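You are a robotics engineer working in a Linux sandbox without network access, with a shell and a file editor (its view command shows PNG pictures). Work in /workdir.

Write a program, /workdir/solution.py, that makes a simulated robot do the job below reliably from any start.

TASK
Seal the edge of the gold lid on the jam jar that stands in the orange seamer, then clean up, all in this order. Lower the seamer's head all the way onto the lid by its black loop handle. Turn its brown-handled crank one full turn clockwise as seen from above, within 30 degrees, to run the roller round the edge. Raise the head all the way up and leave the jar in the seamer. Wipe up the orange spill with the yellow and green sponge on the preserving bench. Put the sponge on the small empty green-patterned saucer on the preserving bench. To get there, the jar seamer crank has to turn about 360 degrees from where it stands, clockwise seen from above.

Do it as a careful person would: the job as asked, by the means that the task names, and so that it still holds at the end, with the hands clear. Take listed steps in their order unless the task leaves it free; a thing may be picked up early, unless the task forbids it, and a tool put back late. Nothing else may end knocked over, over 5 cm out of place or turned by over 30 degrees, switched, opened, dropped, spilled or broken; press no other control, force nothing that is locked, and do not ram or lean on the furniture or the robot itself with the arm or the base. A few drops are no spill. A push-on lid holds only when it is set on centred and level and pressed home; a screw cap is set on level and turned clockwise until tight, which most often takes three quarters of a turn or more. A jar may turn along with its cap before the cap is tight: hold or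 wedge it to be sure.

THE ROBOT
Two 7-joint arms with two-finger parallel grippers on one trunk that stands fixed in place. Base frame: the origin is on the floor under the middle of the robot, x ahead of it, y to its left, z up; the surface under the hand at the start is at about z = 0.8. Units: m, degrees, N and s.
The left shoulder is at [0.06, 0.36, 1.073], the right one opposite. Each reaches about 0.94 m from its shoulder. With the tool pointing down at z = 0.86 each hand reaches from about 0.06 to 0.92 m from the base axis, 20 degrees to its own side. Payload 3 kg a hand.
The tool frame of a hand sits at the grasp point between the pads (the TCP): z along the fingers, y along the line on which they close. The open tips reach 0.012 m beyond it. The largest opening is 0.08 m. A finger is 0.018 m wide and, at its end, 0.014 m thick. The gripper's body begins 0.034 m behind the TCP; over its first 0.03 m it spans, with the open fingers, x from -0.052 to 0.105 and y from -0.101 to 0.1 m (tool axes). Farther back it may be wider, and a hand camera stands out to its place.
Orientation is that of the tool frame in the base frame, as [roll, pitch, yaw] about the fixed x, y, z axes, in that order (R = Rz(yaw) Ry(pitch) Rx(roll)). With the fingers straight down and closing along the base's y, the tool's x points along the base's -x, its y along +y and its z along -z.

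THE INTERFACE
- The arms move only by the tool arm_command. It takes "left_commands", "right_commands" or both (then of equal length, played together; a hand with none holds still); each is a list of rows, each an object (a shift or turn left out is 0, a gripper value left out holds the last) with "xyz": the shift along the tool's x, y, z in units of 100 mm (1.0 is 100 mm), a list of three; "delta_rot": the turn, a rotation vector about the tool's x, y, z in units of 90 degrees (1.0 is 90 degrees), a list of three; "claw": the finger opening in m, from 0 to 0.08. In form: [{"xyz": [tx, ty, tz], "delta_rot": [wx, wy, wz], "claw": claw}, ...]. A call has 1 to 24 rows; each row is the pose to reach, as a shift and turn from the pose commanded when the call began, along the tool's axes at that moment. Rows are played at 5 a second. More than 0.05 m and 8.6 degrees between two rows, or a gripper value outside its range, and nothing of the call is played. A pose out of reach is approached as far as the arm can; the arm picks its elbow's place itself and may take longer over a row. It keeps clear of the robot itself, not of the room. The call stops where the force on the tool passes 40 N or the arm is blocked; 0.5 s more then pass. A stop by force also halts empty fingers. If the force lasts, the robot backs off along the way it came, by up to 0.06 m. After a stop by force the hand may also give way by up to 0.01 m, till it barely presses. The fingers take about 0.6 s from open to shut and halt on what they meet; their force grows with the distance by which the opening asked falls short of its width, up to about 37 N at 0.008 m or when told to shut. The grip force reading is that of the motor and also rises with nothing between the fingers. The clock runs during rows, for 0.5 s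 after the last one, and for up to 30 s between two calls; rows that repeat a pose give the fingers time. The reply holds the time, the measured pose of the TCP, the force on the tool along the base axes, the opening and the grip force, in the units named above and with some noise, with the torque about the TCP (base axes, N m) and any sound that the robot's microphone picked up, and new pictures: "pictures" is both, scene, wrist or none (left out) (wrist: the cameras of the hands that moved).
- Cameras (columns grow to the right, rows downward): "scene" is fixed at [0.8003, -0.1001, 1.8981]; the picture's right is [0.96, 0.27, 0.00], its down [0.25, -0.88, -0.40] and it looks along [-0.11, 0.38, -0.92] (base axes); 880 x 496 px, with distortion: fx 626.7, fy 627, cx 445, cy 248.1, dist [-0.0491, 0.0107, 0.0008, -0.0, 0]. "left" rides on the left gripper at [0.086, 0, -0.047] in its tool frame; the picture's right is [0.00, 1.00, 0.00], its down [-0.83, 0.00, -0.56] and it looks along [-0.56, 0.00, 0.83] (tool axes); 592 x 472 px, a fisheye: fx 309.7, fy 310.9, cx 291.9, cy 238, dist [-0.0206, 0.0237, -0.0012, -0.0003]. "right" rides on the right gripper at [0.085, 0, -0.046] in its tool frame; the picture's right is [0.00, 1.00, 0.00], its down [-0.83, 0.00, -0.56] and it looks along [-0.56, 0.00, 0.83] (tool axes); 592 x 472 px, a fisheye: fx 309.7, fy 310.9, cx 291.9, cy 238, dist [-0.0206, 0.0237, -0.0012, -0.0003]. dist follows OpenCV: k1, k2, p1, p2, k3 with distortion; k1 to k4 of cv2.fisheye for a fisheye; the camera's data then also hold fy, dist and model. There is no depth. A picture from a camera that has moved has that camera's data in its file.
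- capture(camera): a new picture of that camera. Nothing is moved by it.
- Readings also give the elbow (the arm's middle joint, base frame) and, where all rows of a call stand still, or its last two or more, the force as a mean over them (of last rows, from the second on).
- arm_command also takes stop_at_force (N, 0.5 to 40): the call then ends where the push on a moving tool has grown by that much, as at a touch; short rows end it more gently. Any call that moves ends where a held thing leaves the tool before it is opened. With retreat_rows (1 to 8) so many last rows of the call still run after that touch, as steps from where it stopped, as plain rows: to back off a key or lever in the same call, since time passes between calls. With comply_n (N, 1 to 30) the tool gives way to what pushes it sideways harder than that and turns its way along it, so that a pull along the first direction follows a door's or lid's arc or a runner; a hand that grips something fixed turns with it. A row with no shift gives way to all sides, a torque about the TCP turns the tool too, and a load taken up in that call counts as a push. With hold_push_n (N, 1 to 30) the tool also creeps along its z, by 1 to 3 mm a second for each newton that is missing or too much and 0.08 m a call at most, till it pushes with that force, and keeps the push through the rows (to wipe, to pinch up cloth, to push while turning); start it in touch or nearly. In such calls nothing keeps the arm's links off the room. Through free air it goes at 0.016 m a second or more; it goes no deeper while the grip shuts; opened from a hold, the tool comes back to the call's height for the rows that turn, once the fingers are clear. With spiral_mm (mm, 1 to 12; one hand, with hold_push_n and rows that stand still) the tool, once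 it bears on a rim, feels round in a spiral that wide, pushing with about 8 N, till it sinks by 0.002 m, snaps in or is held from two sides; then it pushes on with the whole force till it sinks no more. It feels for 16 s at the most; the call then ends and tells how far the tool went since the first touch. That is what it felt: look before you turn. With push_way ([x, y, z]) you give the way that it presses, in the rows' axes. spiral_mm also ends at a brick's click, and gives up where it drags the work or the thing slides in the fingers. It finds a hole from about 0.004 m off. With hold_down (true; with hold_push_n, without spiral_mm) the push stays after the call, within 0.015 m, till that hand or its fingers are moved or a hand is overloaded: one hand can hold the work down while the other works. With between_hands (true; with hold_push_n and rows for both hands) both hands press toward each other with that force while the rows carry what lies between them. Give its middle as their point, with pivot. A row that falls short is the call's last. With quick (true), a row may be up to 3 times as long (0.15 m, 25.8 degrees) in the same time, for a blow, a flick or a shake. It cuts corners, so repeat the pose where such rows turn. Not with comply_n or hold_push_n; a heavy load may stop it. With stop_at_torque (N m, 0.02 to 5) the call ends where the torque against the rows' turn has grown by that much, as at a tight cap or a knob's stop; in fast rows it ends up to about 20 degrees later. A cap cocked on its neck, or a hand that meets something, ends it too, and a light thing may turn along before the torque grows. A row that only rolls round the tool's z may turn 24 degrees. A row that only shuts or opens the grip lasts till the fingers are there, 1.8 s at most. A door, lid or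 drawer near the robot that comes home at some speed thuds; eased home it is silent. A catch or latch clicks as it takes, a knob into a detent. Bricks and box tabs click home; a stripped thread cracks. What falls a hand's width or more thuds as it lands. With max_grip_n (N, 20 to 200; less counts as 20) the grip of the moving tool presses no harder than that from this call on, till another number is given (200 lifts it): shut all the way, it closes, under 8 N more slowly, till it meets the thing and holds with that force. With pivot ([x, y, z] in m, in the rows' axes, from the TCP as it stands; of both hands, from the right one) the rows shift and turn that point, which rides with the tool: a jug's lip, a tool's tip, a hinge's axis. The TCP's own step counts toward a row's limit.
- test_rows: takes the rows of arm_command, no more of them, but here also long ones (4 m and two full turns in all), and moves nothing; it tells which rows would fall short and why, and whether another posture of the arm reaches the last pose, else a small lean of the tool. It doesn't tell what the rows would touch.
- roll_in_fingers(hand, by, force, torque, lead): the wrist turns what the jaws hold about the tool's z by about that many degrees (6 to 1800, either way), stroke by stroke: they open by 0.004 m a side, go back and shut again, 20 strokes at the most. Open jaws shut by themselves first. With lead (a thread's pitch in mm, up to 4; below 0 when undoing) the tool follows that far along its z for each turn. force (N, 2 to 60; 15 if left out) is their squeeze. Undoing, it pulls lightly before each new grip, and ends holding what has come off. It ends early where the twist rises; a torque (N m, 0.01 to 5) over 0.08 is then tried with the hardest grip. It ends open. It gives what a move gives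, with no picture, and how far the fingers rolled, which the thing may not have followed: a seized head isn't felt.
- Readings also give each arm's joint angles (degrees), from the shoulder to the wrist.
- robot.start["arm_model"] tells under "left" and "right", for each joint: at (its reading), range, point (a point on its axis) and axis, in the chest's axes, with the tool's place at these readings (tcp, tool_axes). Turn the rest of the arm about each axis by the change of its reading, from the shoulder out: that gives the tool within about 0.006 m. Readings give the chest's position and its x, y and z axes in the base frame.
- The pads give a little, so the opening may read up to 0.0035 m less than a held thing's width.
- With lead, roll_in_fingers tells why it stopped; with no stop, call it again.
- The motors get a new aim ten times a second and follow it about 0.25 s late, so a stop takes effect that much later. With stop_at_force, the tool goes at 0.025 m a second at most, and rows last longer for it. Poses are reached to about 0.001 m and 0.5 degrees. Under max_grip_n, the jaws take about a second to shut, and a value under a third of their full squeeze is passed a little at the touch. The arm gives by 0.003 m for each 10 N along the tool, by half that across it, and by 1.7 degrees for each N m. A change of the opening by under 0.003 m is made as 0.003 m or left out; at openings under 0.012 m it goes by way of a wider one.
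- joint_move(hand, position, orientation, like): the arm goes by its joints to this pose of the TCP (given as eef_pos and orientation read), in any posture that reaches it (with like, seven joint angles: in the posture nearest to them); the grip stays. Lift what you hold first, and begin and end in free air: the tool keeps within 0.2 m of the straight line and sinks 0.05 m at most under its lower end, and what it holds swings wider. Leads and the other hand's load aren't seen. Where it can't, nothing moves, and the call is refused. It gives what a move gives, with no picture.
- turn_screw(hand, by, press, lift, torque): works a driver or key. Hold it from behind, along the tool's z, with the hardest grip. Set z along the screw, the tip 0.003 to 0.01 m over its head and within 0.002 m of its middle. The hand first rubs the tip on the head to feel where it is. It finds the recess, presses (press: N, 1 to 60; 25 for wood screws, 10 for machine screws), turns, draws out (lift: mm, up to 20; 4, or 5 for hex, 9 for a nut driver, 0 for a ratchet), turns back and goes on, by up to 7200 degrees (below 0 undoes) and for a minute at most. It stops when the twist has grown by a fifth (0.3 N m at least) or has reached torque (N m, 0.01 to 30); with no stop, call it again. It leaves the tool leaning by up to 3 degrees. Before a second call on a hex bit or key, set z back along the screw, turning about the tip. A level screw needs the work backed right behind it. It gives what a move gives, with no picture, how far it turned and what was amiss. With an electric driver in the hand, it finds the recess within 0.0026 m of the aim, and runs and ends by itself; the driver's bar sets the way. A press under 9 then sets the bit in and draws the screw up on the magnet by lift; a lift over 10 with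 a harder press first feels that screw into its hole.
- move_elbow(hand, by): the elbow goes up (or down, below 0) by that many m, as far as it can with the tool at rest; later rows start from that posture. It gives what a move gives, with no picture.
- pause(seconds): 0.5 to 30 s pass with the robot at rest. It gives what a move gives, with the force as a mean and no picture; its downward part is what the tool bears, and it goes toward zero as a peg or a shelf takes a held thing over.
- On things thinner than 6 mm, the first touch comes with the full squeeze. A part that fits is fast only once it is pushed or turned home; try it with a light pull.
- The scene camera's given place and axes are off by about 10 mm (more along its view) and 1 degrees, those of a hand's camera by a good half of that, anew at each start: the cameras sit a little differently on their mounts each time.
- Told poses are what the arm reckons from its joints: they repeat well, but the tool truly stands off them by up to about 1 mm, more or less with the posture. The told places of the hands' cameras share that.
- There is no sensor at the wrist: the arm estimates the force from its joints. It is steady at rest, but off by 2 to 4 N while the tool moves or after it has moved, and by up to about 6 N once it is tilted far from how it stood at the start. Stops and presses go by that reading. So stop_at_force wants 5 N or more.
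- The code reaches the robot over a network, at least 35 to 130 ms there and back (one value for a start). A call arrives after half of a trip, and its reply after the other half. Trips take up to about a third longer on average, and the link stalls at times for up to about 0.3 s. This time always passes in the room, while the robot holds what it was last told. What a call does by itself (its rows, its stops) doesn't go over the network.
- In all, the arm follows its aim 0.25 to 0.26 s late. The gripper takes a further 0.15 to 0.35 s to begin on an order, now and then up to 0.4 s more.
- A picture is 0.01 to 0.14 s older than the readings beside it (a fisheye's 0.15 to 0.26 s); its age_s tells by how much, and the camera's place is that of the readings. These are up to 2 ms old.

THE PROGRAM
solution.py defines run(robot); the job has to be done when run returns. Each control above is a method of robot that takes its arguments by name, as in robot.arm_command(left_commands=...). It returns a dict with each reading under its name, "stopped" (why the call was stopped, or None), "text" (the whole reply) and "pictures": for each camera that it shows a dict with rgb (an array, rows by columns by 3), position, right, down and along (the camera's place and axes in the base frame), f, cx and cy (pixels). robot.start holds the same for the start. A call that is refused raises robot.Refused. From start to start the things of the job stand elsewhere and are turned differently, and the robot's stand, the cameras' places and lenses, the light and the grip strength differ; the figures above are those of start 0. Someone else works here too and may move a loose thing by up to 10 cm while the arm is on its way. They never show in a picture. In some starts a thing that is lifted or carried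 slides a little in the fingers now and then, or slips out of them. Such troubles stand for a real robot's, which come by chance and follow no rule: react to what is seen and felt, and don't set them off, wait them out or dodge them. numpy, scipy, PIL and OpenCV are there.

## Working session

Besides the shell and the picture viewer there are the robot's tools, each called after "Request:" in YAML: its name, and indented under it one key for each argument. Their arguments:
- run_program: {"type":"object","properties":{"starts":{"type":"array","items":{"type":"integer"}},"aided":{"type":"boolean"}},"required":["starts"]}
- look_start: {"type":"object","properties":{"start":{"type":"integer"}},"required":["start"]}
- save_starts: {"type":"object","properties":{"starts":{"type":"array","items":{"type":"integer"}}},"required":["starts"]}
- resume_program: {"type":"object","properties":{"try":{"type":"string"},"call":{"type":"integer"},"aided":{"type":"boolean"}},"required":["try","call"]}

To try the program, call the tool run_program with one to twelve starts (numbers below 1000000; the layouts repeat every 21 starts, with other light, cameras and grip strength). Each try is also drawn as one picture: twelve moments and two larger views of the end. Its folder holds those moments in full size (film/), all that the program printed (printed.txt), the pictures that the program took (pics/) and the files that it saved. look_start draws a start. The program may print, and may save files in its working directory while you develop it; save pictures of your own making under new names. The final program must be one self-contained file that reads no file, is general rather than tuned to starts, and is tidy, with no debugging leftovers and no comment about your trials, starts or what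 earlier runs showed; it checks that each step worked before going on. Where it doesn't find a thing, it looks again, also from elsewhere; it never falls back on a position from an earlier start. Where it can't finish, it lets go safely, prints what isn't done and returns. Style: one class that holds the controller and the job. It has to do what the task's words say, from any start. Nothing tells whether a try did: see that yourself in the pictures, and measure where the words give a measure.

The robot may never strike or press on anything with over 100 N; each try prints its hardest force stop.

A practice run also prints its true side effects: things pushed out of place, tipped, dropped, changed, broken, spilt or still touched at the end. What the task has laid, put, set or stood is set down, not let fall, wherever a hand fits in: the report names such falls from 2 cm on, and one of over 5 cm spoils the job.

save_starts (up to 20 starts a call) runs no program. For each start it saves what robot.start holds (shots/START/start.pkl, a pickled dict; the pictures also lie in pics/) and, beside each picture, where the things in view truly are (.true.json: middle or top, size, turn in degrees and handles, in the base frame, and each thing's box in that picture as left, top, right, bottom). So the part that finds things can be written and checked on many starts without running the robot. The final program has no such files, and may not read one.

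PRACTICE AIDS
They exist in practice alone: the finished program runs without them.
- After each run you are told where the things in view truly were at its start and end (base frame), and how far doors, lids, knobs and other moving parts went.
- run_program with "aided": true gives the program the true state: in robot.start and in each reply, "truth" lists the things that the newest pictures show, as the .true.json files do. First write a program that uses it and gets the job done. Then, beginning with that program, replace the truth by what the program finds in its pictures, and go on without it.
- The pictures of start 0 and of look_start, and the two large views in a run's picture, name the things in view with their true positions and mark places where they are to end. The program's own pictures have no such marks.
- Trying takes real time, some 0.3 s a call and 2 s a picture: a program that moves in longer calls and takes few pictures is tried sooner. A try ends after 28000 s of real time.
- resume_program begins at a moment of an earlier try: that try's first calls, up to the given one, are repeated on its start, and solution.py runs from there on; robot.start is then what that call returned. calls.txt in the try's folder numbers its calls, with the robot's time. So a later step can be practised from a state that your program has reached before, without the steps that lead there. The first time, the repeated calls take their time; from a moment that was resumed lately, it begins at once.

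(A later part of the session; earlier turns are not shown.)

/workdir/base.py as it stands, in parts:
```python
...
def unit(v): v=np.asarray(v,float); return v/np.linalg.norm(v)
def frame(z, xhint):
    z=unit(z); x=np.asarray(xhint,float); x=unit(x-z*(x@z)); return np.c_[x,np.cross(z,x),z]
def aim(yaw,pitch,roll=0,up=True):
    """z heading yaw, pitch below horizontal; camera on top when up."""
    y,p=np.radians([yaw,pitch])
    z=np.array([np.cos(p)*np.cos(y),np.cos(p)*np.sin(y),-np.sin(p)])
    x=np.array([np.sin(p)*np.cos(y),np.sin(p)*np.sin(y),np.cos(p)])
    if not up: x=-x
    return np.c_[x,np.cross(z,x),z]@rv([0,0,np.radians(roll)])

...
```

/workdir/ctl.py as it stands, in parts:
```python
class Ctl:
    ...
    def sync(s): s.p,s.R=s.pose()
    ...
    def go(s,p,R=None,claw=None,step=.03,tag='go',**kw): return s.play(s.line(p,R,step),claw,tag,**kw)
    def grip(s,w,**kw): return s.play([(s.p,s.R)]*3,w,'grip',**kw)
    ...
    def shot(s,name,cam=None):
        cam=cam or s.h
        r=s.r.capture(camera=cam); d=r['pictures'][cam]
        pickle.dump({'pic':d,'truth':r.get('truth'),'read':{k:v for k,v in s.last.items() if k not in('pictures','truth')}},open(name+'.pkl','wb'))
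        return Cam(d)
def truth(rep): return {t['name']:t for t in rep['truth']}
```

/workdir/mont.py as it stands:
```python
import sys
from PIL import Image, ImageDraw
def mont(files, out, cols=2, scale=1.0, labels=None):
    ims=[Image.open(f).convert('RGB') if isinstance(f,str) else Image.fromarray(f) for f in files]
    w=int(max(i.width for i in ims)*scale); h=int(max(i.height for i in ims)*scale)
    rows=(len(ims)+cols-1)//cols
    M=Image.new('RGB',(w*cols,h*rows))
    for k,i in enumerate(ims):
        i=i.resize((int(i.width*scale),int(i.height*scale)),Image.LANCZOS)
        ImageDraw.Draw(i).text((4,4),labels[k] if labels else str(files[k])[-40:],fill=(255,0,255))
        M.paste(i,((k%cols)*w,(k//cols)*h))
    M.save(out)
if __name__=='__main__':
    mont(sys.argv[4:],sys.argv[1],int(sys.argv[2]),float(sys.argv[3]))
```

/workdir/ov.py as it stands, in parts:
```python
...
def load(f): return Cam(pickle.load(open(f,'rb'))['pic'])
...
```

```bash
cd /workdir; D=$(ls -d runs/* | tail -1); sed 's/p \[[^]]*\] err/err/; s/T \[[^]]*\] //' $D/printed.txt | cut -c1-260
```

```text
go t 3.7 err [-0.3 -0.5 -0.2] F [0.1, -0.4, 0.8] w 0.0799 g 0.1 q [20, -1, -15, 94, 0, 88, -86] [0.04, 0.0]  []
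go t 7.9 err [-0.2 -0.5  0.4] F [-1.0, -2.9, 1.1] w 0.0799 g 0.1 q [28, -16, -20, 125, -12, 36, -170] [0.04, 0.0]  []
go t 9.6 err [ 0.   0.1 -0.2] F [-2.3, -4.2, 0.3] w 0.0799 g 0.1 q [33, -3, -29, 127, 1, 1, -183] [0.04, 0.0]  []
go t 13.2 err [-0.3  0.1  0.4] F [-1.3, -4.1, 1.7] w 0.0449 g 0.1 q [30, 8, -32, 116, 70, 8, -170] [0.04, 0.0]  []
go t 15.5 err [-0.6 -0.5  0.5] F [-0.5, -3.1, -0.5] w 0.0449 g 0.0 q [13, 34, -28, 87, 97, 48, -195] [0.04, 0.0]  []
go t 17.1 err [-0.6 -1.   0.3] F [-2.7, -2.6, -1.2] w 0.0449 g 0.1 q [12, 47, -25, 71, 98, 44, -189] [0.04, 0.0]  []
go t 19.2 err [-0.7 -0.7  0.5] F [-1.6, -1.7, -0.4] w 0.0449 g 0.0 q [12, 51, -25, 66, 98, 44, -187] [0.04, 0.0]  []
grip t 20.9 err [-0.2 -0.4  0.2] F [-2.0, -3.7, 0.1] w 0.0197 g 31.1 q [11, 51, -24, 66, 98, 44, -189] [0.0412, 0.0]  []
go t 24.7 err [-0.5 -0.7 17.1] F [-1.2, -4.0, 2.3] w 0.0194 g 30.1 q [10, 56, -23, 65, 104, 43, -196] [0.1042, 0.0] STOP stopped in row 16 (left hand): the force on the tool changed by as much as was asked; the commanded pose now lies on the row's line, as far
grip t 26.4 err [ 0.3  0.  -1. ] F [-1.1, -2.1, -0.8] w 0.0452 g 0.0 q [10, 56, -23, 65, 103, 43, -194] [0.1042, 0.0]  []
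go t 27.8 err [ 1.  -0.2  0.4] F [-1.3, -2.3, -1.1] w 0.0452 g 0.1 q [10, 38, -24, 88, 102, 48, -202] [0.1042, 0.0]  []
go t 29.8 err [ 4.2 -0.2  4. ] F [-1.7, -3.1, -0.3] w 0.0503 g 0.0 q [31, 9, -32, 116, 69, 7, -167] [0.1042, 0.0]  []
go t 33.2 err [4.2 0.1 3.9] F [-2.8, -2.0, 0.7] w 0.0503 g 0.1 q [10, 14, 0, 116, 32, -4, -210] [0.1042, 0.0]  []
go t 36.8 err [3.6 0.6 3.4] F [-2.1, -1.3, 0.9] w 0.0503 g 0.0 q [4, 26, 4, 105, 18, -5, -198] [0.1042, 0.0]  []
back t 38.0 err [3.7 0.7 3. ] F [-1.1, -2.8, 0.3] w 0.0503 g 0.1 q [42, 32, -39, 104, 21, 0, -175] [0.1042, 0.0]  []
grip t 40.2 err [3.9 0.4 2.6] F [-0.4, -3.6, 0.4] w 0.0218 g 24.5 q [42, 32, -39, 104, 20, 0, -175] [0.1042, -0.4]  []
crank30 t 42.3 err [ 1.4 -6.   3.8] F [-5.4, -13.0, 1.0] w 0.0221 g 24.9 q [-39, 36, 47, 102, -8, 3, -204] [0.1042, 26.5]  []
grip t 44.3 err [ 1.5 -6.2  3.8] F [-2.7, -4.2, -0.7] w 0.0449 g 0.0 q [-39, 36, 47, 102, -8, 3, -204] [0.1042, 26.6]  []
back t 46.9 err [2.5 1.8 2.2] F [-2.2, -4.1, -0.4] w 0.0449 g 0.0 q [25, 30, -28, 104, -7, -3, -156] [0.1042, 26.6]  []
grip t 49.1 err [ 3.7 -1.7  1.7] F [1.5, -6.8, 1.0] w 0.0218 g 22.8 q [25, 30, -27, 103, -7, -3, -156] [0.1042, 27.7]  []
crank60 t 51.0 err [ 1.5 -4.6  2.6] F [-5.4, -11.8, 4.5] w 0.0218 g 23.0 q [-43, 46, 51, 93, -23, 7, -197] [0.1042, 56.8]  []
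grip t 54.1 err [ 1.6 -6.1  2.7] F [-1.9, -2.4, 0.3] w 0.0449 g 0.1 q [-42, 45, 50, 93, -23, 7, -196] [0.1042, 56.9]  []
back t 56.7 err [2.6 1.9 0. ] F [-2.8, -4.2, 1.3] w 0.0449 g 0.0 q [12, 34, -19, 95, -23, -4, -146] [0.1042, 56.9]  []
grip t 58.7 err [ 3.4 -1.  -0.2] F [2.3, -7.7, 1.2] w 0.0218 g 24.2 q [14, 34, -20, 95, -23, -4, -145] [0.1042, 56.9]  []
crank90 t 60.6 err [ 0.1 -3.1  0.8] F [-11.4, -13.2, 1.2] w 0.0218 g 24.6 q [-40, 55, 53, 80, -30, 11, -197] [0.1042, 85.1]  []
grip t 63.4 err [ 0.6 -5.   1.6] F [-2.2, -4.0, -0.2] w 0.0449 g 0.1 q [-40, 55, 52, 80, -30, 11, -196] [0.1042, 85.1]  []
back t 65.2 err [2.7 1.2 0.2] F [-3.2, -3.6, -0.3] w 0.0449 g 0.1 q [6, 41, -13, 82, -28, -2, -142] [0.1042, 85.1]  []
grip t 67.4 err [ 2.6  1.5 -0.2] F [-1.3, -3.8, 0.7] w 0.0214 g 23.5 q [6, 41, -13, 82, -28, -2, -142] [0.1042, 85.1]  []
crank120 t 69.4 err [0.4 0.8 0.8] F [-8.9, -2.8, 0.5] w 0.0214 g 23.7 q [-33, 64, 53, 65, -30, 14, -200] [0.1042, 112.9]  []
grip t 71.6 err [0.4 0.8 0.8] F [-1.6, -1.3, -1.4] w 0.0452 g 0.1 q [-33, 64, 53, 65, -31, 14, -200] [0.1042, 112.8]  []
back t 73.5 err [ 2.5  1.6 -0.5] F [-1.3, -1.6, 0.2] w 0.0452 g 0.1 q [2, 51, -7, 66, -34, 4, -138] [0.1042, 113.8]  []
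grip t 75.5 err [ 2.3  5.9 -1.4] F [0.8, 1.9, -0.1] w 0.0214 g 24.8 q [1, 51, -7, 66, -34, 4, -138] [0.1042, 114.0]  []
crank150 t 77.3 err [ 2.3  7.8 -0.7] F [-4.7, 6.7, -0.3] w 0.0211 g 23.2 q [-22, 72, 52, 46, -28, 19, -203] [0.1042, 140.3]  []
grip t 79.4 err [ 2.3  7.8 -0.7] F [-1.6, -2.7, -1.0] w 0.0452 g 0.0 q [-22, 72, 52, 46, -28, 19, -204] [0.1042, 140.2]  []
back t 81.3 err [ 3.3  1.4 -0.9] F [-2.3, -3.9, 0.1] w 0.0452 g 0.1 q [0, 61, 1, 47, -39, 12, -138] [0.1042, 141.4]  []
grip t 83.4 err [ 3.8  7.8 -1.8] F [2.2, 4.4, 1.9] w 0.0218 g 24.9 q [-1, 61, 1, 47, -39, 12, -139] [0.1042, 144.8]  []
crank180 t 85.2 err [ 4.6 13.5 -1.4] F [29.1, 13.2, 1.6] w 0.0218 g 25.0 q [-10, 77, 46, 28, -19, 22, -209] [0.1042, 169.3]  []
grip t 87.8 err [ 3.6 13.8 -0.9] F [-2.7, -2.8, -0.6] w 0.0449 g 0.0 q [-10, 77, 47, 29, -19, 22, -210] [0.1042, 169.3]  []
back t 89.4 err [ 2.7  3.4 -1.1] F [-3.1, 0.1, 0.6] w 0.0456 g 1.7 q [3, 70, 3, 31, -37, 20, -141] [0.1042, 170.1]  []
grip t 91.5 err [ 3.2  5.9 -1. ] F [-5.7, 1.1, 0.8] w 0.0218 g 24.3 q [3, 72, 3, 29, -36, 21, -142] [0.1042, 176.5]  []
crank210 t 93.3 err [ 5.8  4.2 -0.8] F [14.8, 0.8, 1.2] w 0.0221 g 24.4 q [-12, 74, 48, 39, -32, 17, -196] [0.1042, 205.9]  []
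grip t 95.8 err [ 5.7  4.1 -0.8] F [-1.1, -3.3, -0.2] w 0.0449 g 0.0 q [-12, 74, 48, 39, -32, 17, -196] [0.1042, 206.0]  []
back t 97.6 err [ 4.3  2.8 -1.5] F [-0.6, -3.6, -0.4] w 0.0449 g 0.1 q [5, 66, 5, 38, -45, 21, -133] [0.1042, 206.0]  []
grip t 99.8 err [ 4.   4.6 -0.7] F [-3.6, 0.8, -0.7] w 0.0218 g 24.0 q [5, 66, 4, 38, -45, 21, -132] [0.1042, 206.8]  []
crank240 t 101.7 err [ 6.8  3.1 -0.4] F [9.3, -2.3, 0.7] w 0.0218 g 24.4 q [-16, 64, 43, 58, -39, 10, -181] [0.1042, 235.5]  []
grip t 104.0 err [ 6.5  2.8 -0.5] F [-2.4, -3.6, 0.4] w 0.0449 g 0.1 q [-16, 64, 43, 58, -39, 10, -181] [0.1042, 235.8]  []
back t 106.0 err [4.  1.  0.4] F [-1.7, -2.7, 0.9] w 0.0449 g 0.0 q [9, 54, -2, 56, -47, 18, -124] [0.1042, 235.8]  []
grip t 108.1 err [3.9 3.3 0. ] F [-3.1, -0.8, 1.0] w 0.0218 g 24.9 q [10, 54, -2, 56, -47, 18, -124] [0.1042, 235.8]  []
crank270 t 109.9 err [7.1 1.4 0. ] F [8.9, -3.9, -0.7] w 0.0218 g 24.7 q [-19, 53, 38, 74, -43, 5, -170] [0.1042, 263.8]  []
grip t 112.0 err [7.1 1.4 0.1] F [-1.2, -2.2, 0.7] w 0.0449 g 0.0 q [-19, 53, 38, 74, -43, 5, -170] [0.1042, 263.9]  []
back t 114.0 err [4.2 1.1 2.5] F [0.3, -2.9, 0.0] w 0.0449 g 0.1 q [14, 44, -7, 72, -50, 15, -117] [0.1042, 263.9]  []
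grip t 116.0 err [4.1 0.  2.1] F [1.6, -5.3, -0.9] w 0.0218 g 24.5 q [14, 44, -7, 72, -50, 15, -117] [0.1042, 264.0]  []
crank300 t 118.0 err [ 5.7 -3.   2.4] F [7.1, -10.8, 0.3] w 0.0218 g 24.8 q [-23, 44, 38, 88, -44, 2, -165] [0.1042, 291.9]  []
grip t 120.2 err [ 5.7 -3.1  2.4] F [0.9, -4.5, 0.3] w 0.0449 g 0.1 q [-23, 44, 37, 88, -44, 2, -164] [0.1042, 291.9]  []
back t 122.1 err [4.4 0.5 3.4] F [-3.5, -2.9, -0.4] w 0.0449 g 0.0 q [15, 35, -9, 86, -53, 13, -113] [0.1042, 291.9]  []
grip t 124.1 err [ 3.8 -5.3  3.2] F [-4.2, -11.4, 0.3] w 0.0218 g 24.7 q [15, 35, -8, 86, -52, 13, -115] [0.1042, 292.9]  []
crank330 t 125.9 err [ 2.2 -8.7  3.4] F [-1.9, -18.5, -0.5] w 0.0218 g 25.3 q [-32, 39, 43, 98, -42, 2, -168] [0.1042, 320.9]  []
grip t 128.0 err [ 2.2 -8.9  3.4] F [0.6, -4.0, -0.5] w 0.0449 g 0.1 q [-31, 38, 43, 98, -42, 2, -168] [0.1042, 321.0]  []
back t 129.8 err [4.2 0.4 3.3] F [-1.6, -1.6, -0.2] w 0.0449 g 0.1 q [15, 28, -11, 95, -54, 9, -114] [0.1042, 321.0]  []
grip t 132.1 err [ 2.9 -7.2  3.4] F [-2.8, -10.8, 0.0] w 0.0218 g 24.9 q [15, 28, -11, 95, -54, 9, -113] [0.1042, 324.3]  []
crank360 t 133.9 err [-1.2 -7.6  4. ] F [-15.3, -16.2, -0.4] w 0.0221 g 24.8 q [-41, 38, 50, 102, -40, 3, -174] [0.1042, 354.3]  []
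grip t 136.5 err [-1.2 -7.6  3.9] F [-1.2, -3.8, -0.6] w 0.0449 g 0.0 q [-41, 38, 49, 103, -41, 2, -174] [0.1042, 354.3]  []
back t 137.7 err [3.4 0.8 3.3] F [-1.3, -3.2, -1.1] w 0.0449 g 0.0 q [-11, 28, 13, 102, -43, -3, -145] [0.1042, 354.3]  []
go t 141.1 err [5.3 0.5 4.4] F [-1.1, -1.6, -1.1] w 0.0449 g 0.0 q [-21, 16, 22, 115, -40, -3, -148] [0.1042, 354.3]  []
go t 144.7 err [ 4.  -0.5  4.2] F [-0.8, -4.0, -0.9] w 0.0449 g 0.2 q [-59, 13, 57, 123, 2, -3, -114] [0.1042, 354.3]  []
go t 146.6 err [0.9 0.  0.9] F [-1.8, -1.3, -0.2] w 0.0449 g 0.0 q [-57, 66, 68, 94, -11, 8, -146] [0.1042, 354.3]  []
go t 148.0 err [ 0.2  0.  -0.6] F [-1.7, -1.6, 0.1] w 0.0449 g 0.1 q [-43, 73, 64, 76, -12, 11, -147] [0.1042, 354.3]  []
go t 149.4 err [-0.3  0.5 -0.9] F [-3.5, -2.3, -0.8] w 0.0449 g 0.0 q [-39, 76, 63, 71, -12, 12, -147] [0.1042, 354.3]  []
grip t 151.1 err [ 0.3 -0.5  1.7] F [-0.6, -2.3, 2.1] w 0.0207 g 31.0 q [-39, 76, 64, 71, -12, 12, -148] [0.1041, 354.3]  []
go t 152.4 err [ 1.000e-01 -6.000e-01 -1.223e+02] F [-5.5, -2.0, -5.9] w 0.0204 g 31.0 q [-40, 76, 64, 71, -13, 12, -148] [0.103, 354.3] STOP stopped in row 3 (left hand): the force on the tool changed by as much as was asked; the commanded pose now lies on th
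grip t 154.4 err [-0.2 -0.1  0. ] F [-2.1, -2.4, -1.2] w 0.0452 g 0.0 q [-40, 76, 64, 71, -13, 11, -148] [0.103, 354.3]  []
go t 155.9 err [1.4 0.3 0.7] F [-1.3, -2.3, -0.1] w 0.0452 g 0.0 q [-58, 66, 69, 94, -13, 8, -145] [0.103, 354.3]  []
go t 158.6 err [4.6 0.3 4.2] F [-1.5, -1.1, 0.5] w 0.0799 g 0.0 q [-115, 13, 110, 124, -8, 18, -107] [0.103, 354.3]  []
go t 160.8 err [6.  0.8 7.5] F [0.0, 0.0, -1.5] w 0.0799 g 0.1 q [-118, 0, 122, 98, 1, 84, -86] [0.103, 354.3]  []
```

```bash
cd /workdir; tail -12 runs/006_start2/calls.txt; cat > e4.py <<'EOF'
def run(robot):
    c=Ctl(robot)
    P=np.array([.91,.29,0])
    RL=aim(-35,25,-90)
    z0=c.p[2]
    for k in range(24):
        if not c.go(c.p+[0,0,.005],step=.005): break
        if c.last['left_ft_force'][2]<-30: break
    c.grip(.045); c.sync()
    assert c.go(c.p-.10*RL[:,2],RL); c.shot('v8'); c.sync()
    assert c.go(P+[-.22,.14,1.18],aim(-5,45,-80),claw=.08); c.sync()
    assert c.go(P+[-.3,.03,1.2],aim(0,90,-90)); c.shot('v9'); c.sync()
    T=truth(c.last); sp=T['sponge']; C=np.array(sp['corners'])[:,:2]; m=C.mean(0)
    e=[C[1]-C[0],C[2]-C[1]]; L=unit(max(e,key=np.linalg.norm)); L=L*np.sign(-L[0])
    RS=frame([0,0,-1],[*L,0])
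    assert c.go([*m,.96],RS); c.shot('s1'); c.sync()
    assert c.go([*m,.86]); 
    assert c.go([*m,.822],stop_at_force=8); c.shot('s2')
    c.grip(0,max_grip_n=20); c.shot('s3')
    assert c.go([*m,.9]); c.shot('s4')
    RW=frame([0,0,-1],[-1,0,0])
    s=P[:2]+[-.22,-.09]
    assert c.go([s[0]-.0,s[1]+.07,.9],RW); c.shot('s5'); c.shot('s5s','scene')
    assert c.go([s[0]-.0,s[1]+.07,.835])
    c.go(c.p-[0,0,.03],stop_at_force=6,step=.004); c.shot('s6')
    for k in range(3):
        c.go([s[0],s[1]-.02,c.p[2]],step=.01,hold_push_n=6); c.sync(); c.shot('w%d'%k);c.shot('w%ds'%k,'scene')
        c.go([s[0],s[1]+.07,c.p[2]],step=.01,hold_push_n=6); c.sync(); c.shot('x%d'%k)
    c.go(c.p+[0,0,.1]); c.shot('s7'); c.shot('s7s','scene')
EOF
cat base.py ctl.py e4.py > solution.py
```

```text
78 144.7 s arm_command
79 146.6 s arm_command
80 148.0 s arm_command
81 149.4 s arm_command
82 151.1 s arm_command
83 152.4 s arm_command
84 154.4 s arm_command
85 155.9 s arm_command
86 156.2 s capture
87 158.6 s arm_command
88 160.8 s arm_command
89 161.0 s capture
```

Request:
resume_program:
  try: "runs/006_start2"
  call: 82
  aided: true

```text
start 2: the program ran to its end; ended at 219 s after 63 calls; force stops 0; side effects: spare sponge is still touched; picture: runs/007_start2/film.png
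truly, at the start (base frame, m): jar seamer head middle [0.94, 0.297, 1.027], slid to 0.04 (shut 0.0, open 0.106); jar seamer crank middle [0.847, 0.283, 1.099], turned to 0.0 degrees (shut 0.0, open 360.0); sponge middle [0.569, 0.329, 0.816]; saucer middle [0.623, 0.063, 0.809], turned -173.0 degrees; fruit dryer dial middle [0.721, -0.35, 1.078], turned to 0.0 degrees (shut 0.0, open 180.0)
truly, at the end (base frame, m): jar seamer head middle [0.94, 0.297, 1.067], slid to 0.0 (shut 0.0, open 0.106); jar seamer crank middle [0.848, 0.276, 1.139], turned to 354.3 degrees (shut 0.0, open 360.0); sponge middle [0.69, 0.268, 0.911]; saucer middle [0.623, 0.063, 0.809], turned -173.0 degrees; open apricot jam jar middle [0.63, 0.44, 0.853], turned -90.0 degrees; canning lid middle [0.91, 0.29, 0.93], turned 0.0 degrees; open apricot jam jar middle [0.91, 0.29, 0.873], turned 0.0 degrees; canning lid middle [0.85, 0.03, 0.803], turned 0.0 degrees; open apricot jam jar middle [0.95, 0.02, 0.853], turned 0.0 degrees; canning lid middle [0.6, -0.08, 0.803], turned -90.0 degrees; tomato press crank middle [0.91, 0.584, 0.963], turned to -0.0 degrees (shut 0.0, open 360.0); fruit dryer dial middle [0.721, -0.35, 1.078], turned to 0.0 degrees (shut 0.0, open 180.0); tomato middle [0.64, 0.677, 0.827], turned 0.0 degrees
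truly, parts that move: jar seamer head slides from 0 (shut) to 106 (open) mm: 40 at the start, -0 to 104.2 on the way, 0 at the end; jar seamer crank turns from 0 (shut) to 360 (open) degrees: 0 at the start, -0.4 to 354.3 on the way, 354.3 at the end; fruit dryer dial turns from 0 (shut) to 180 (open) degrees: 0 at the start, 0 to 0 on the way, 0 at the end; tomato press crank turns from 0 (shut) to 360 (open) degrees: -0 at the start, -0 to -0 on the way, -0 at the end
p [0.569, 0.3286, 0.821] err [ 0.  -0.4 -1. ] F [-1.9, -2.0, 1.5] T [0.3, -0.24, 0.29] w 0.0799 g 0.1 q [-134, -27, 141, 133, 35, 30, 8] [0.0, 354.3]  []
grip t 192.7 p [0.5692, 0.3284, 0.8212] err [ 0.2 -0.6 -0.8] F [-1.8, -0.6, 3.4] T [0.1, -0.25, 0.25] w 0.0272 g 14.6 q [-134, -27, 141, 133, 35, 30, 7] [0.0, 354.3]  []
go t 196.4 p [0.5691, 0.3289, 0.8989] err [ 0.1 -0.1 -1.1] F [0.3, -2.3, 0.0] T [0.16, -0.05, 0.06] w 0.0272 g 14.2 q [-124, -15, 128, 134, 20, 38, 18] [0.0, 354.3]  []
go t 198.2 p [0.6905, 0.2693, 0.8992] err [ 0.5 -0.7 -0.8] F [-0.3, -1.3, 1.2] T [0.02, -0.09, 0.11] w 0.0245 g 16.9 q [-133, -36, 137, 106, 31, 51, -12] [0.0, 354.3]  []
go t 199.7 p [0.69, 0.2695, 0.8344] err [-0.  -0.5 -0.6] F [-0.8, -2.5, 1.6] T [0.27, -0.09, 0.13] w 0.0245 g 16.7 q [-134, -44, 138, 105, 39, 46, -16] [0.0, 354.3]  []
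go t 201.6 p [0.6904, 0.2692, 0.8207] err [ 0.4 -0.8 15.7] F [-0.3, -2.3, 2.6] T [0.2, 0.01, 0.07] w 0.0245 g 17.1 q [-134, -45, 139, 105, 41, 46, -17] [0.0, 354.3] STOP stopped in row 6 (left hand): the force on the tool changed by as much as was asked; the commanded pose now lies on the row's line, as far along as the tool got ["stopped in row 6 (left hand): the force on the tool changed by as much as was asked; the commanded pose now lies on the row's line, as far along as the tool got"]
go t 204.1 p [0.69, 0.1816, 0.8188] err [-0.   1.6 -1.9] F [0.5, 1.9, 6.6] T [0.12, 0.19, 0.06] w 0.0245 g 17.3 q [-128, -48, 139, 100, 41, 48, -8] [0.0, 354.3]  []
go t 207.0 p [0.69, 0.2658, 0.8189] err [-0.  -4.2  0.1] F [0.2, -6.6, 6.1] T [0.1, -0.05, 0.02] w 0.0248 g 17.5 q [-132, -47, 137, 105, 43, 46, -18] [0.0, 354.3]  []
go t 209.5 p [0.6902, 0.1842, 0.8191] err [0.2 4.2 0.2] F [-1.0, 1.6, 6.1] T [0.21, -0.16, 0.1] w 0.0245 g 17.1 q [-126, -49, 137, 100, 43, 49, -10] [0.0, 354.3]  []
go t 212.2 p [0.69, 0.2658, 0.819] err [-0.  -4.2 -0.1] F [0.3, -6.2, 5.9] T [0.11, 0.05, 0.12] w 0.0248 g 17.4 q [-131, -48, 135, 104, 46, 48, -19] [0.0, 354.3]  []
go t 214.8 p [0.6897, 0.1833, 0.8192] err [-0.3  3.3  0.2] F [-2.2, 0.7, 5.2] T [0.18, -0.07, 0.15] w 0.0245 g 16.9 q [-125, -50, 135, 100, 46, 50, -11] [0.0, 354.3]  []
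go t 217.4 p [0.69, 0.2663, 0.8189] err [-0.  -3.7 -0.3] F [0.1, -6.3, 6.4] T [0.21, 0.04, 0.17] w 0.0248 g 16.9 q [-129, -49, 133, 104, 48, 49, -20] [0.0, 354.3]  []
go t 219.0 p [0.6896, 0.2683, 0.9169] err [-0.4  2.  -2. ] F [0.2, -2.3, 2.2] T [0.32, -0.02, 0.16] w 0.0245 g 16.8 q [-124, -40, 125, 105, 40, 56, -16] [0.0, 354.3]  []
```

```bash
cd /workdir; D=$(ls -d runs/* | tail -1); sed 's/T \[[^]]*\] //; s/q \[[^]]*\] //' $D/printed.txt | cut -c1-300; python3 mont.py v/a.png 4 0.8 $(ls $D/pics/*left.png | tail -15)
```

```text
go t 152.1 p [0.9352, 0.3605, 0.9745] err [ 0.   0.1 -5. ] F [-3.7, -2.9, -8.8] w 0.0207 g 31.5 [0.1041, 354.3]  []
go t 153.1 p [0.9352, 0.3605, 0.9746] err [ 0.   0.1 -9.9] F [-4.6, -2.3, -20.0] w 0.0207 g 31.0 [0.104, 354.3]  []
go t 154.1 p [0.9353, 0.3603, 0.978] err [  0.1  -0.1 -11.5] F [-9.3, -2.9, -23.9] w 0.0207 g 31.1 [0.1007, 354.3]  []
go t 155.2 p [0.9351, 0.3603, 0.9844] err [ -0.1  -0.1 -10.1] F [-4.2, -4.5, -26.6] w 0.0207 g 31.2 [0.0943, 354.3]  []
go t 156.2 p [0.935, 0.3604, 0.9917] err [-0.2  0.  -7.8] F [-5.1, -5.5, -24.3] w 0.0207 g 31.0 [0.0869, 354.3]  []
go t 157.1 p [0.9351, 0.3604, 0.9974] err [-0.1  0.  -7.1] F [-5.0, -5.2, -22.9] w 0.0207 g 31.0 [0.0817, 354.3]  []
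go t 157.9 p [0.9352, 0.3604, 1.0028] err [ 0.   0.  -6.7] F [-4.9, -5.0, -23.9] w 0.0207 g 30.7 [0.076, 354.3]  []
go t 158.7 p [0.9354, 0.3605, 1.0069] err [ 0.2  0.1 -7.6] F [-5.9, -4.0, -23.5] w 0.0207 g 31.4 [0.0719, 354.3]  []
go t 159.6 p [0.9352, 0.3605, 1.012] err [ 0.   0.1 -7.5] F [-5.9, -4.6, -21.7] w 0.0207 g 31.2 [0.0668, 354.3]  []
go t 160.4 p [0.9351, 0.3604, 1.0174] err [-0.1  0.  -7.1] F [-5.6, -4.4, -23.1] w 0.0207 g 31.2 [0.0614, 354.3]  []
go t 161.2 p [0.9352, 0.3603, 1.022] err [ 0.  -0.1 -7.5] F [-11.2, -3.7, -23.6] w 0.0207 g 31.3 [0.0569, 354.3]  []
go t 162.1 p [0.9351, 0.3604, 1.0272] err [-0.1  0.  -7.3] F [-10.1, -4.9, -24.2] w 0.0207 g 30.8 [0.0515, 354.3]  []
go t 162.9 p [0.9352, 0.3607, 1.0315] err [ 0.   0.3 -8. ] F [-10.3, -5.2, -25.1] w 0.0207 g 30.8 [0.0475, 354.3]  []
go t 163.7 p [0.9352, 0.3604, 1.0371] err [ 0.   0.  -7.4] F [-9.1, -3.3, -24.2] w 0.0207 g 31.1 [0.0418, 354.3]  []
go t 164.6 p [0.9352, 0.3604, 1.0419] err [ 0.   0.  -7.6] F [-9.4, -4.7, -25.0] w 0.0207 g 30.8 [0.0369, 354.3]  []
go t 165.4 p [0.9353, 0.3602, 1.0464] err [ 0.1 -0.2 -8.1] F [-11.2, -4.0, -24.5] w 0.0207 g 31.2 [0.0323, 354.3]  []
go t 166.2 p [0.9351, 0.3602, 1.0518] err [-0.1 -0.2 -7.7] F [-10.3, -5.3, -22.6] w 0.0207 g 30.9 [0.027, 354.3]  []
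go t 167.1 p [0.9351, 0.3604, 1.0568] err [-0.1  0.  -7.7] F [-10.0, -5.2, -24.4] w 0.0207 g 30.8 [0.0217, 354.3]  []
go t 167.9 p [0.9351, 0.3603, 1.0619] err [-0.1 -0.1 -7.6] F [-13.9, -6.5, -25.1] w 0.0207 g 30.6 [0.0168, 354.3]  []
go t 168.7 p [0.9352, 0.3603, 1.0667] err [ 0.  -0.1 -7.8] F [-13.6, -6.7, -25.0] w 0.0207 g 30.9 [0.0121, 354.3]  []
go t 169.6 p [0.9351, 0.3605, 1.0718] err [-0.1  0.1 -7.7] F [-14.8, -6.2, -23.8] w 0.0207 g 31.3 [0.007, 354.3]  []
go t 170.5 p [0.9353, 0.3605, 1.0765] err [ 0.1  0.1 -8. ] F [-14.1, -5.5, -22.9] w 0.0207 g 31.0 [0.0023, 354.3]  []
go t 171.3 p [0.9353, 0.3603, 1.0789] err [  0.1  -0.1 -10.6] F [-15.0, -4.8, -28.0] w 0.0207 g 30.9 [-0.0, 354.3]  []
go t 172.1 p [0.9353, 0.3603, 1.0789] err [  0.1  -0.1 -15.6] F [-16.5, -4.6, -36.1] w 0.0207 g 30.8 [-0.0, 354.3]  []
grip t 174.4 p [0.9339, 0.3603, 1.0799] err [ -1.3  -0.1 -14.6] F [-2.5, -2.7, -0.4] w 0.0452 g 0.0 [0.0, 354.3]  []
go t 175.8 p [0.8641, 0.4128, 1.1344] err [ 4.4  0.5 12.2] F [-2.2, -2.8, -0.1] w 0.0452 g 0.1 [0.0, 354.3]  []
go t 178.2 p [0.6894, 0.4307, 1.1789] err [-0.6  0.7 -1.1] F [-1.2, -3.7, 0.1] w 0.0799 g 0.1 [0.0, 354.3]  []
go t 180.4 p [0.6105, 0.3205, 1.202] err [0.5 0.5 2. ] F [0.0, -0.6, 2.0] w 0.0799 g 0.0 [0.0, 354.3]  []
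go t 185.2 p [0.5688, 0.328, 0.9602] err [-0.2 -1.   0.2] F [0.1, -1.5, 0.7] w 0.0799 g 0.0 [0.0, 354.3]  []
go t 186.8 p [0.569, 0.3284, 0.8588] err [ 0.  -0.6 -1.2] F [-1.1, 1.0, 1.8] w 0.0799 g 0.2 [0.0, 354.3]  []
go t 188.9 p [0.569, 0.3286, 0.821] err [ 0.  -0.4 -1. ] F [-1.9, -2.0, 1.5] w 0.0799 g 0.1 [0.0, 354.3]  []
grip t 192.7 p [0.5692, 0.3284, 0.8212] err [ 0.2 -0.6 -0.8] F [-1.8, -0.6, 3.4] w 0.0272 g 14.6 [0.0, 354.3]  []
go t 196.4 p [0.5691, 0.3289, 0.8989] err [ 0.1 -0.1 -1.1] F [0.3, -2.3, 0.0] w 0.0272 g 14.2 [0.0, 354.3]  []
go t 198.2 p [0.6905, 0.2693, 0.8992] err [ 0.5 -0.7 -0.8] F [-0.3, -1.3, 1.2] w 0.0245 g 16.9 [0.0, 354.3]  []
go t 199.7 p [0.69, 0.2695, 0.8344] err [-0.  -0.5 -0.6] F [-0.8, -2.5, 1.6] w 0.0245 g 16.7 [0.0, 354.3]  []
go t 201.6 p [0.6904, 0.2692, 0.8207] err [ 0.4 -0.8 15.7] F [-0.3, -2.3, 2.6] w 0.0245 g 17.1 [0.0, 354.3] STOP stopped in row 6 (left hand): the force on the tool changed by as much as was asked; the commanded pose now lies on the row's line, as far along as the tool got ["stopped in row 6 (left h
go t 204.1 p [0.69, 0.1816, 0.8188] err [-0.   1.6 -1.9] F [0.5, 1.9, 6.6] w 0.0245 g 17.3 [0.0, 354.3]  []
go t 207.0 p [0.69, 0.2658, 0.8189] err [-0.  -4.2  0.1] F [0.2, -6.6, 6.1] w 0.0248 g 17.5 [0.0, 354.3]  []
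go t 209.5 p [0.6902, 0.1842, 0.8191] err [0.2 4.2 0.2] F [-1.0, 1.6, 6.1] w 0.0245 g 17.1 [0.0, 354.3]  []
go t 212.2 p [0.69, 0.2658, 0.819] err [-0.  -4.2 -0.1] F [0.3, -6.2, 5.9] w 0.0248 g 17.4 [0.0, 354.3]  []
go t 214.8 p [0.6897, 0.1833, 0.8192] err [-0.3  3.3  0.2] F [-2.2, 0.7, 5.2] w 0.0245 g 16.9 [0.0, 354.3]  []
go t 217.4 p [0.69, 0.2663, 0.8189] err [-0.  -3.7 -0.3] F [0.1, -6.3, 6.4] w 0.0248 g 16.9 [0.0, 354.3]  []
go t 219.0 p [0.6896, 0.2683, 0.9169] err [-0.4  2.  -2. ] F [0.2, -2.3, 2.2] w 0.0245 g 16.8 [0.0, 354.3]  []
```

View /workdir/v/a.png

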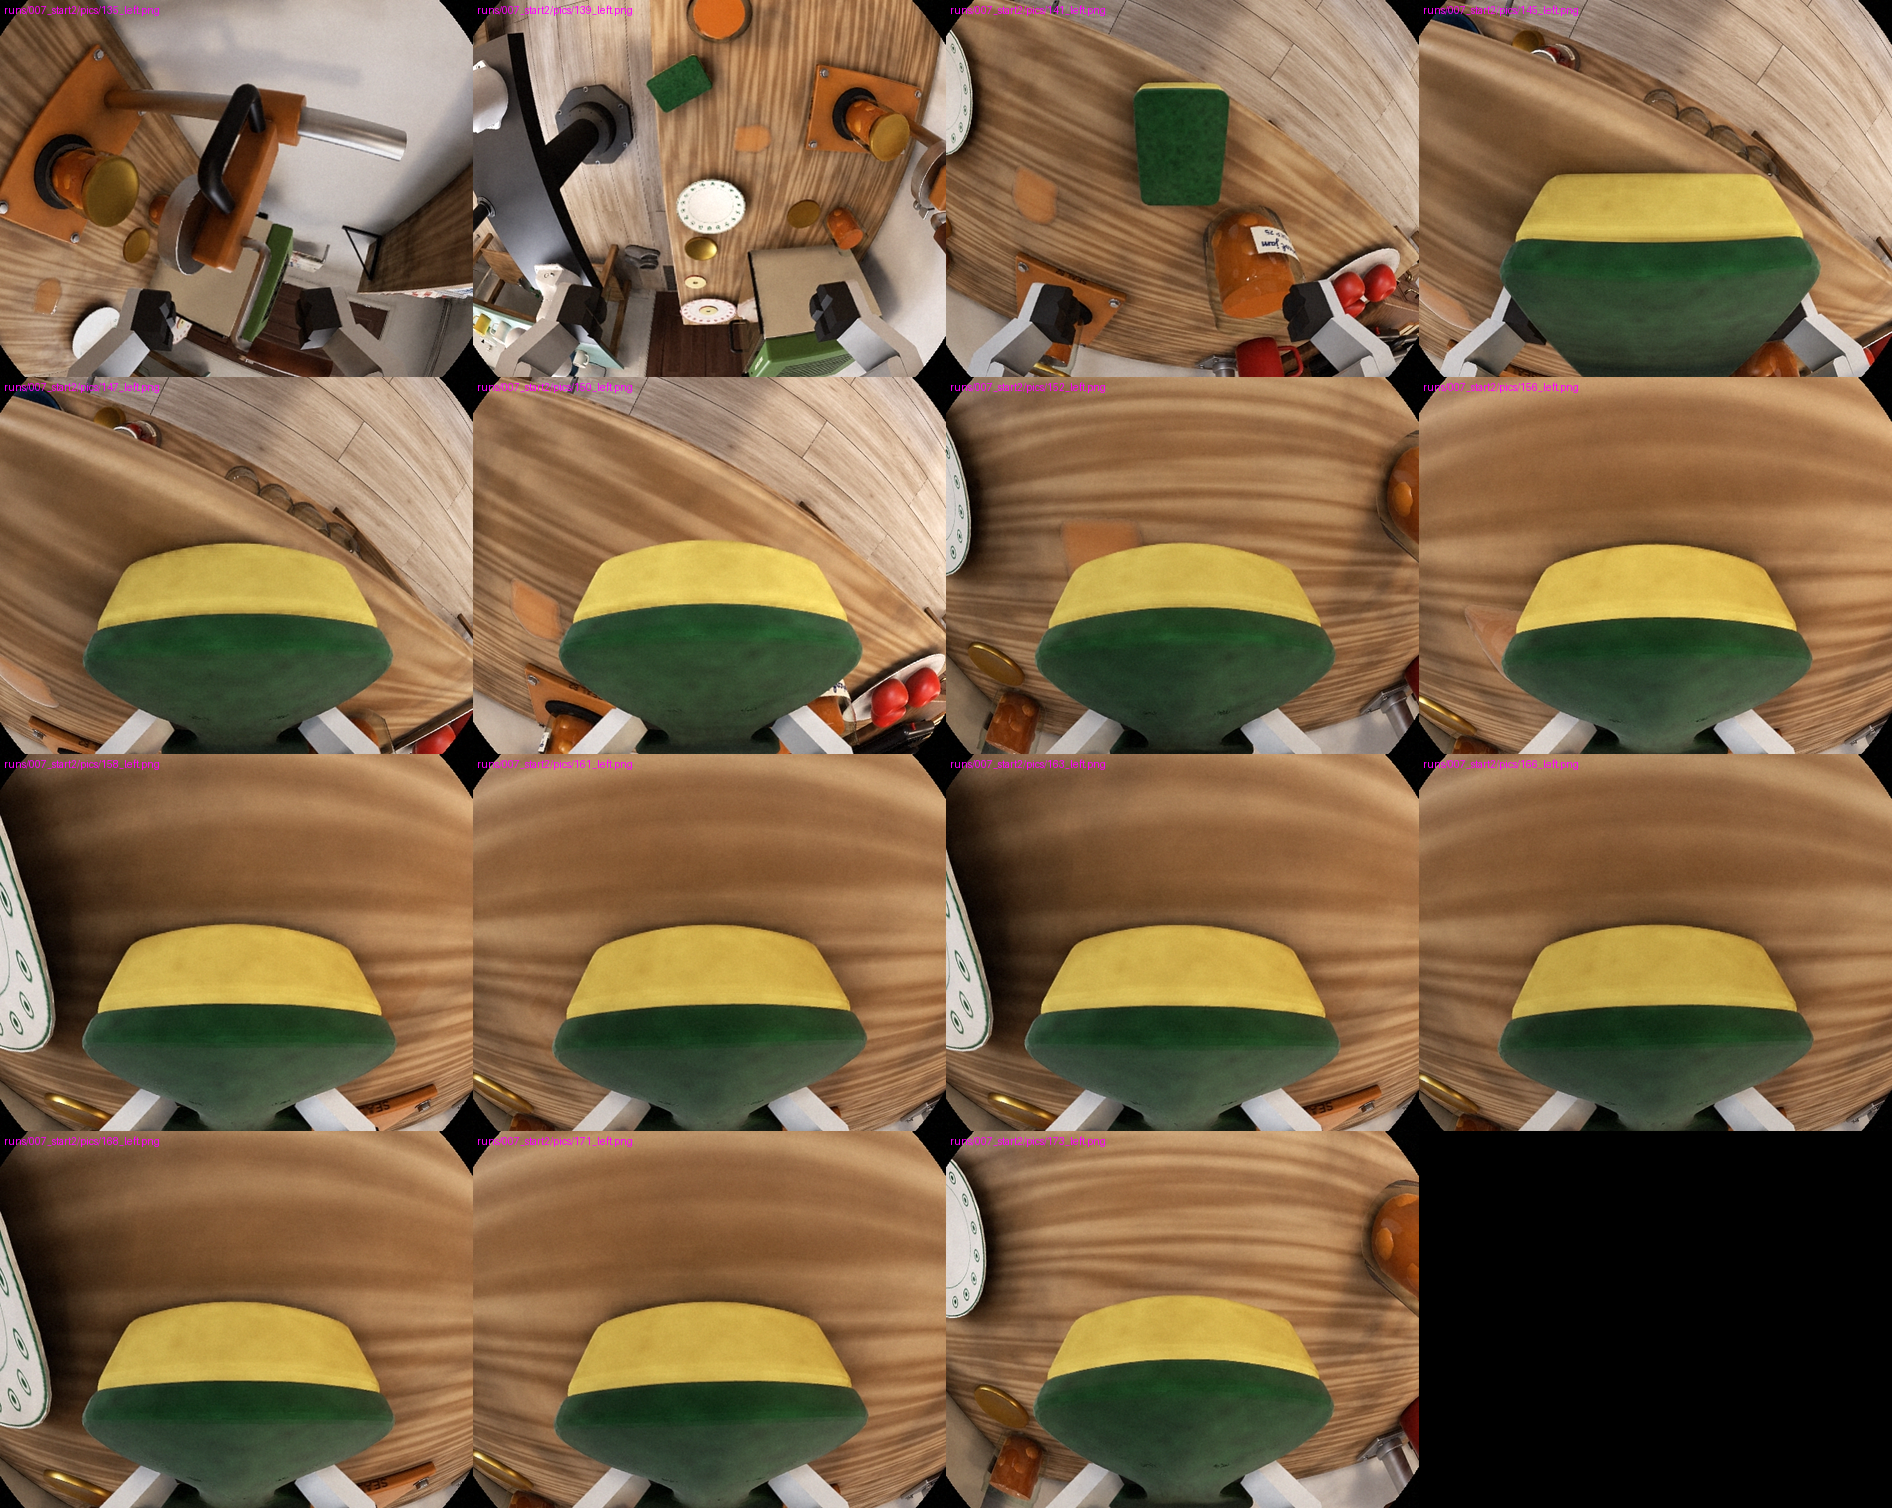

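```bash
cd /workdir; D=$(ls -d runs/* | tail -1); python3 mont.py v/a.png 2 0.9 $(ls $D/pics/*scene.png | tail -5 | sed -n '1p;2p;3p;5p')
```

```text
(no output)
```

View /workdir/v/a.png

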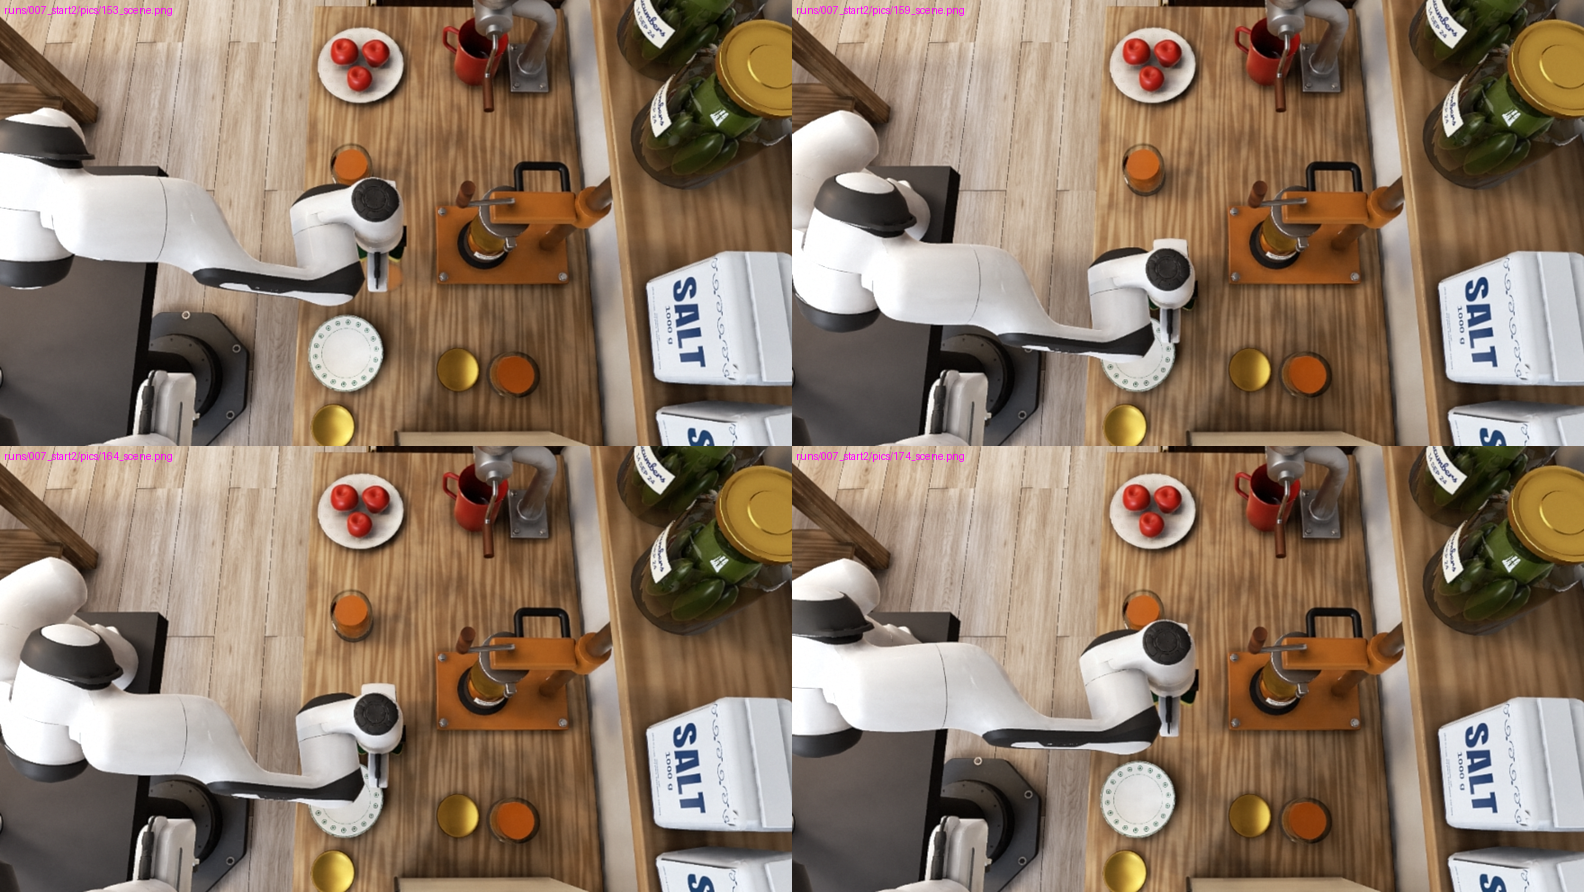

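```bash
cd /workdir; cat > tab2.py <<'EOF'
import json,pickle,numpy as np
np.set_printoptions(precision=3,suppress=True)
for s in range(21):
    T={}
    for c in ['scene','left','right']:
        for t in json.load(open(f'shots/{s}/pics/000_{c}.true.json'))['things']: T[t['name']]=t
    P=np.array(T['jar seamer crank']['pivot'][:2]); C=np.array(T['sponge']['corners'])[:,:2]; m=C.mean(0)
    e=[C[1]-C[0],C[2]-C[1]]; L=max(e,key=np.linalg.norm); W=min(e,key=np.linalg.norm); l,w=np.linalg.norm(L),np.linalg.norm(W); L=L/l*np.sign(L[0]); N=np.array([-L[1],L[0]])
    jar=P+[-.28,.15]; sa=np.array(T['saucer']['centre'][:2])
    print(s,'rel',m-P,'yaw %4.0f'%np.degrees(np.arctan2(L[1],L[0])),'size %.3f %.3f'%(l,w),'jar along/across',np.array([(jar-m)@L,(jar-m)@N]),'seamer',np.array([(P-m)@L,(P-m)@N]),'saucer-spill',sa-(P+[-.22,-.09]))
d=pickle.load(open('shots/2/start.pkl','rb')); print(d['left_joint angles'])
EOF
python3 tab2.py
```

```text
0 rel [-0.329 -0.03 ] yaw  -17 size 0.090 0.060 jar along/across [-0.007  0.186] seamer [0.305 0.127] saucer-spill [-0.102 -0.131]
1 rel [-0.228  0.046] yaw   12 size 0.090 0.060 jar along/across [-0.029  0.113] seamer [ 0.213 -0.093] saucer-spill [-0.022 -0.138]
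2 rel [-0.341  0.039] yaw   29 size 0.090 0.060 jar along/across [0.107 0.068] seamer [ 0.281 -0.197] saucer-spill [-0.067 -0.137]
3 rel [-0.339 -0.001] yaw    3 size 0.089 0.060 jar along/across [0.066 0.148] seamer [ 0.339 -0.014] saucer-spill [ 0.001 -0.149]
4 rel [-0.168  0.141] yaw  -79 size 0.090 0.060 jar along/across [-0.03  -0.108] seamer [0.17  0.138] saucer-spill [ 0.018 -0.126]
5 rel [-0.36   0.033] yaw  -89 size 0.090 0.060 jar along/across [-0.115  0.083] seamer [0.041 0.359] saucer-spill [-0.04 -0.14]
6 rel [-0.351  0.043] yaw  -86 size 0.089 0.059 jar along/across [-0.101  0.079] seamer [0.07  0.347] saucer-spill [-0.04 -0.14]
7 rel [-0.159  0.229] yaw   36 size 0.090 0.060 jar along/across [-0.144  0.007] seamer [-0.006 -0.279] saucer-spill [-0.01  -0.134]
8 rel [-0.32   0.027] yaw   59 size 0.090 0.060 jar along/across [0.126 0.03 ] seamer [ 0.144 -0.287] saucer-spill [-0.091 -0.126]
9 rel [-0.162  0.089] yaw   45 size 0.090 0.060 jar along/across [-0.039  0.127] seamer [ 0.05  -0.178] saucer-spill [-0.093 -0.126]
10 rel [-0.348 -0.012] yaw   40 size 0.090 0.060 jar along/across [0.156 0.08 ] seamer [ 0.274 -0.215] saucer-spill [-0.04 -0.14]
11 rel [-0.327 -0.007] yaw  -25 size 0.089 0.060 jar along/across [-0.022  0.162] seamer [0.295 0.142] saucer-spill [-0.088 -0.122]
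12 rel [-0.35  -0.068] yaw  -27 size 0.089 0.060 jar along/across [-0.035  0.226] seamer [0.283 0.217] saucer-spill [-0.04 -0.14]
13 rel [-0.254  0.048] yaw    8 size 0.090 0.060 jar along/across [-0.011  0.105] seamer [ 0.244 -0.084] saucer-spill [-0.069 -0.126]
14 rel [-0.265  0.037] yaw    3 size 0.090 0.059 jar along/across [-0.01   0.113] seamer [ 0.263 -0.049] saucer-spill [-0.097 -0.123]
15 rel [-0.185  0.062] yaw  -84 size 0.090 0.060 jar along/across [-0.098 -0.085] seamer [0.082 0.177] saucer-spill [-0.04 -0.14]
16 rel [-0.341 -0.067] yaw   -0 size 0.090 0.060 jar along/across [0. 0.] seamer [0. 0.] saucer-spill [-0.075 -0.125]
17 rel [-0.355  0.055] yaw    3 size 0.089 0.059 jar along/across [0.08  0.091] seamer [ 0.351 -0.075] saucer-spill [-0.04 -0.14]
18 rel [-0.168  0.103] yaw   76 size 0.090 0.060 jar along/across [0.018 0.12 ] seamer [-0.059 -0.188] saucer-spill [-0.114 -0.088]
19 rel [-0.316  0.031] yaw   -3 size 0.090 0.060 jar along/across [0.031 0.12 ] seamer [ 0.317 -0.017] saucer-spill [-0.04 -0.14]
20 rel [-0.144  0.128] yaw   85 size 0.089 0.060 jar along/across [0.01  0.137] seamer [-0.115 -0.155] saucer-spill [-0.003 -0.121]
[4.4, -40.7, -3.4, 122.9, -2.2, 97.7, 1.4]
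```

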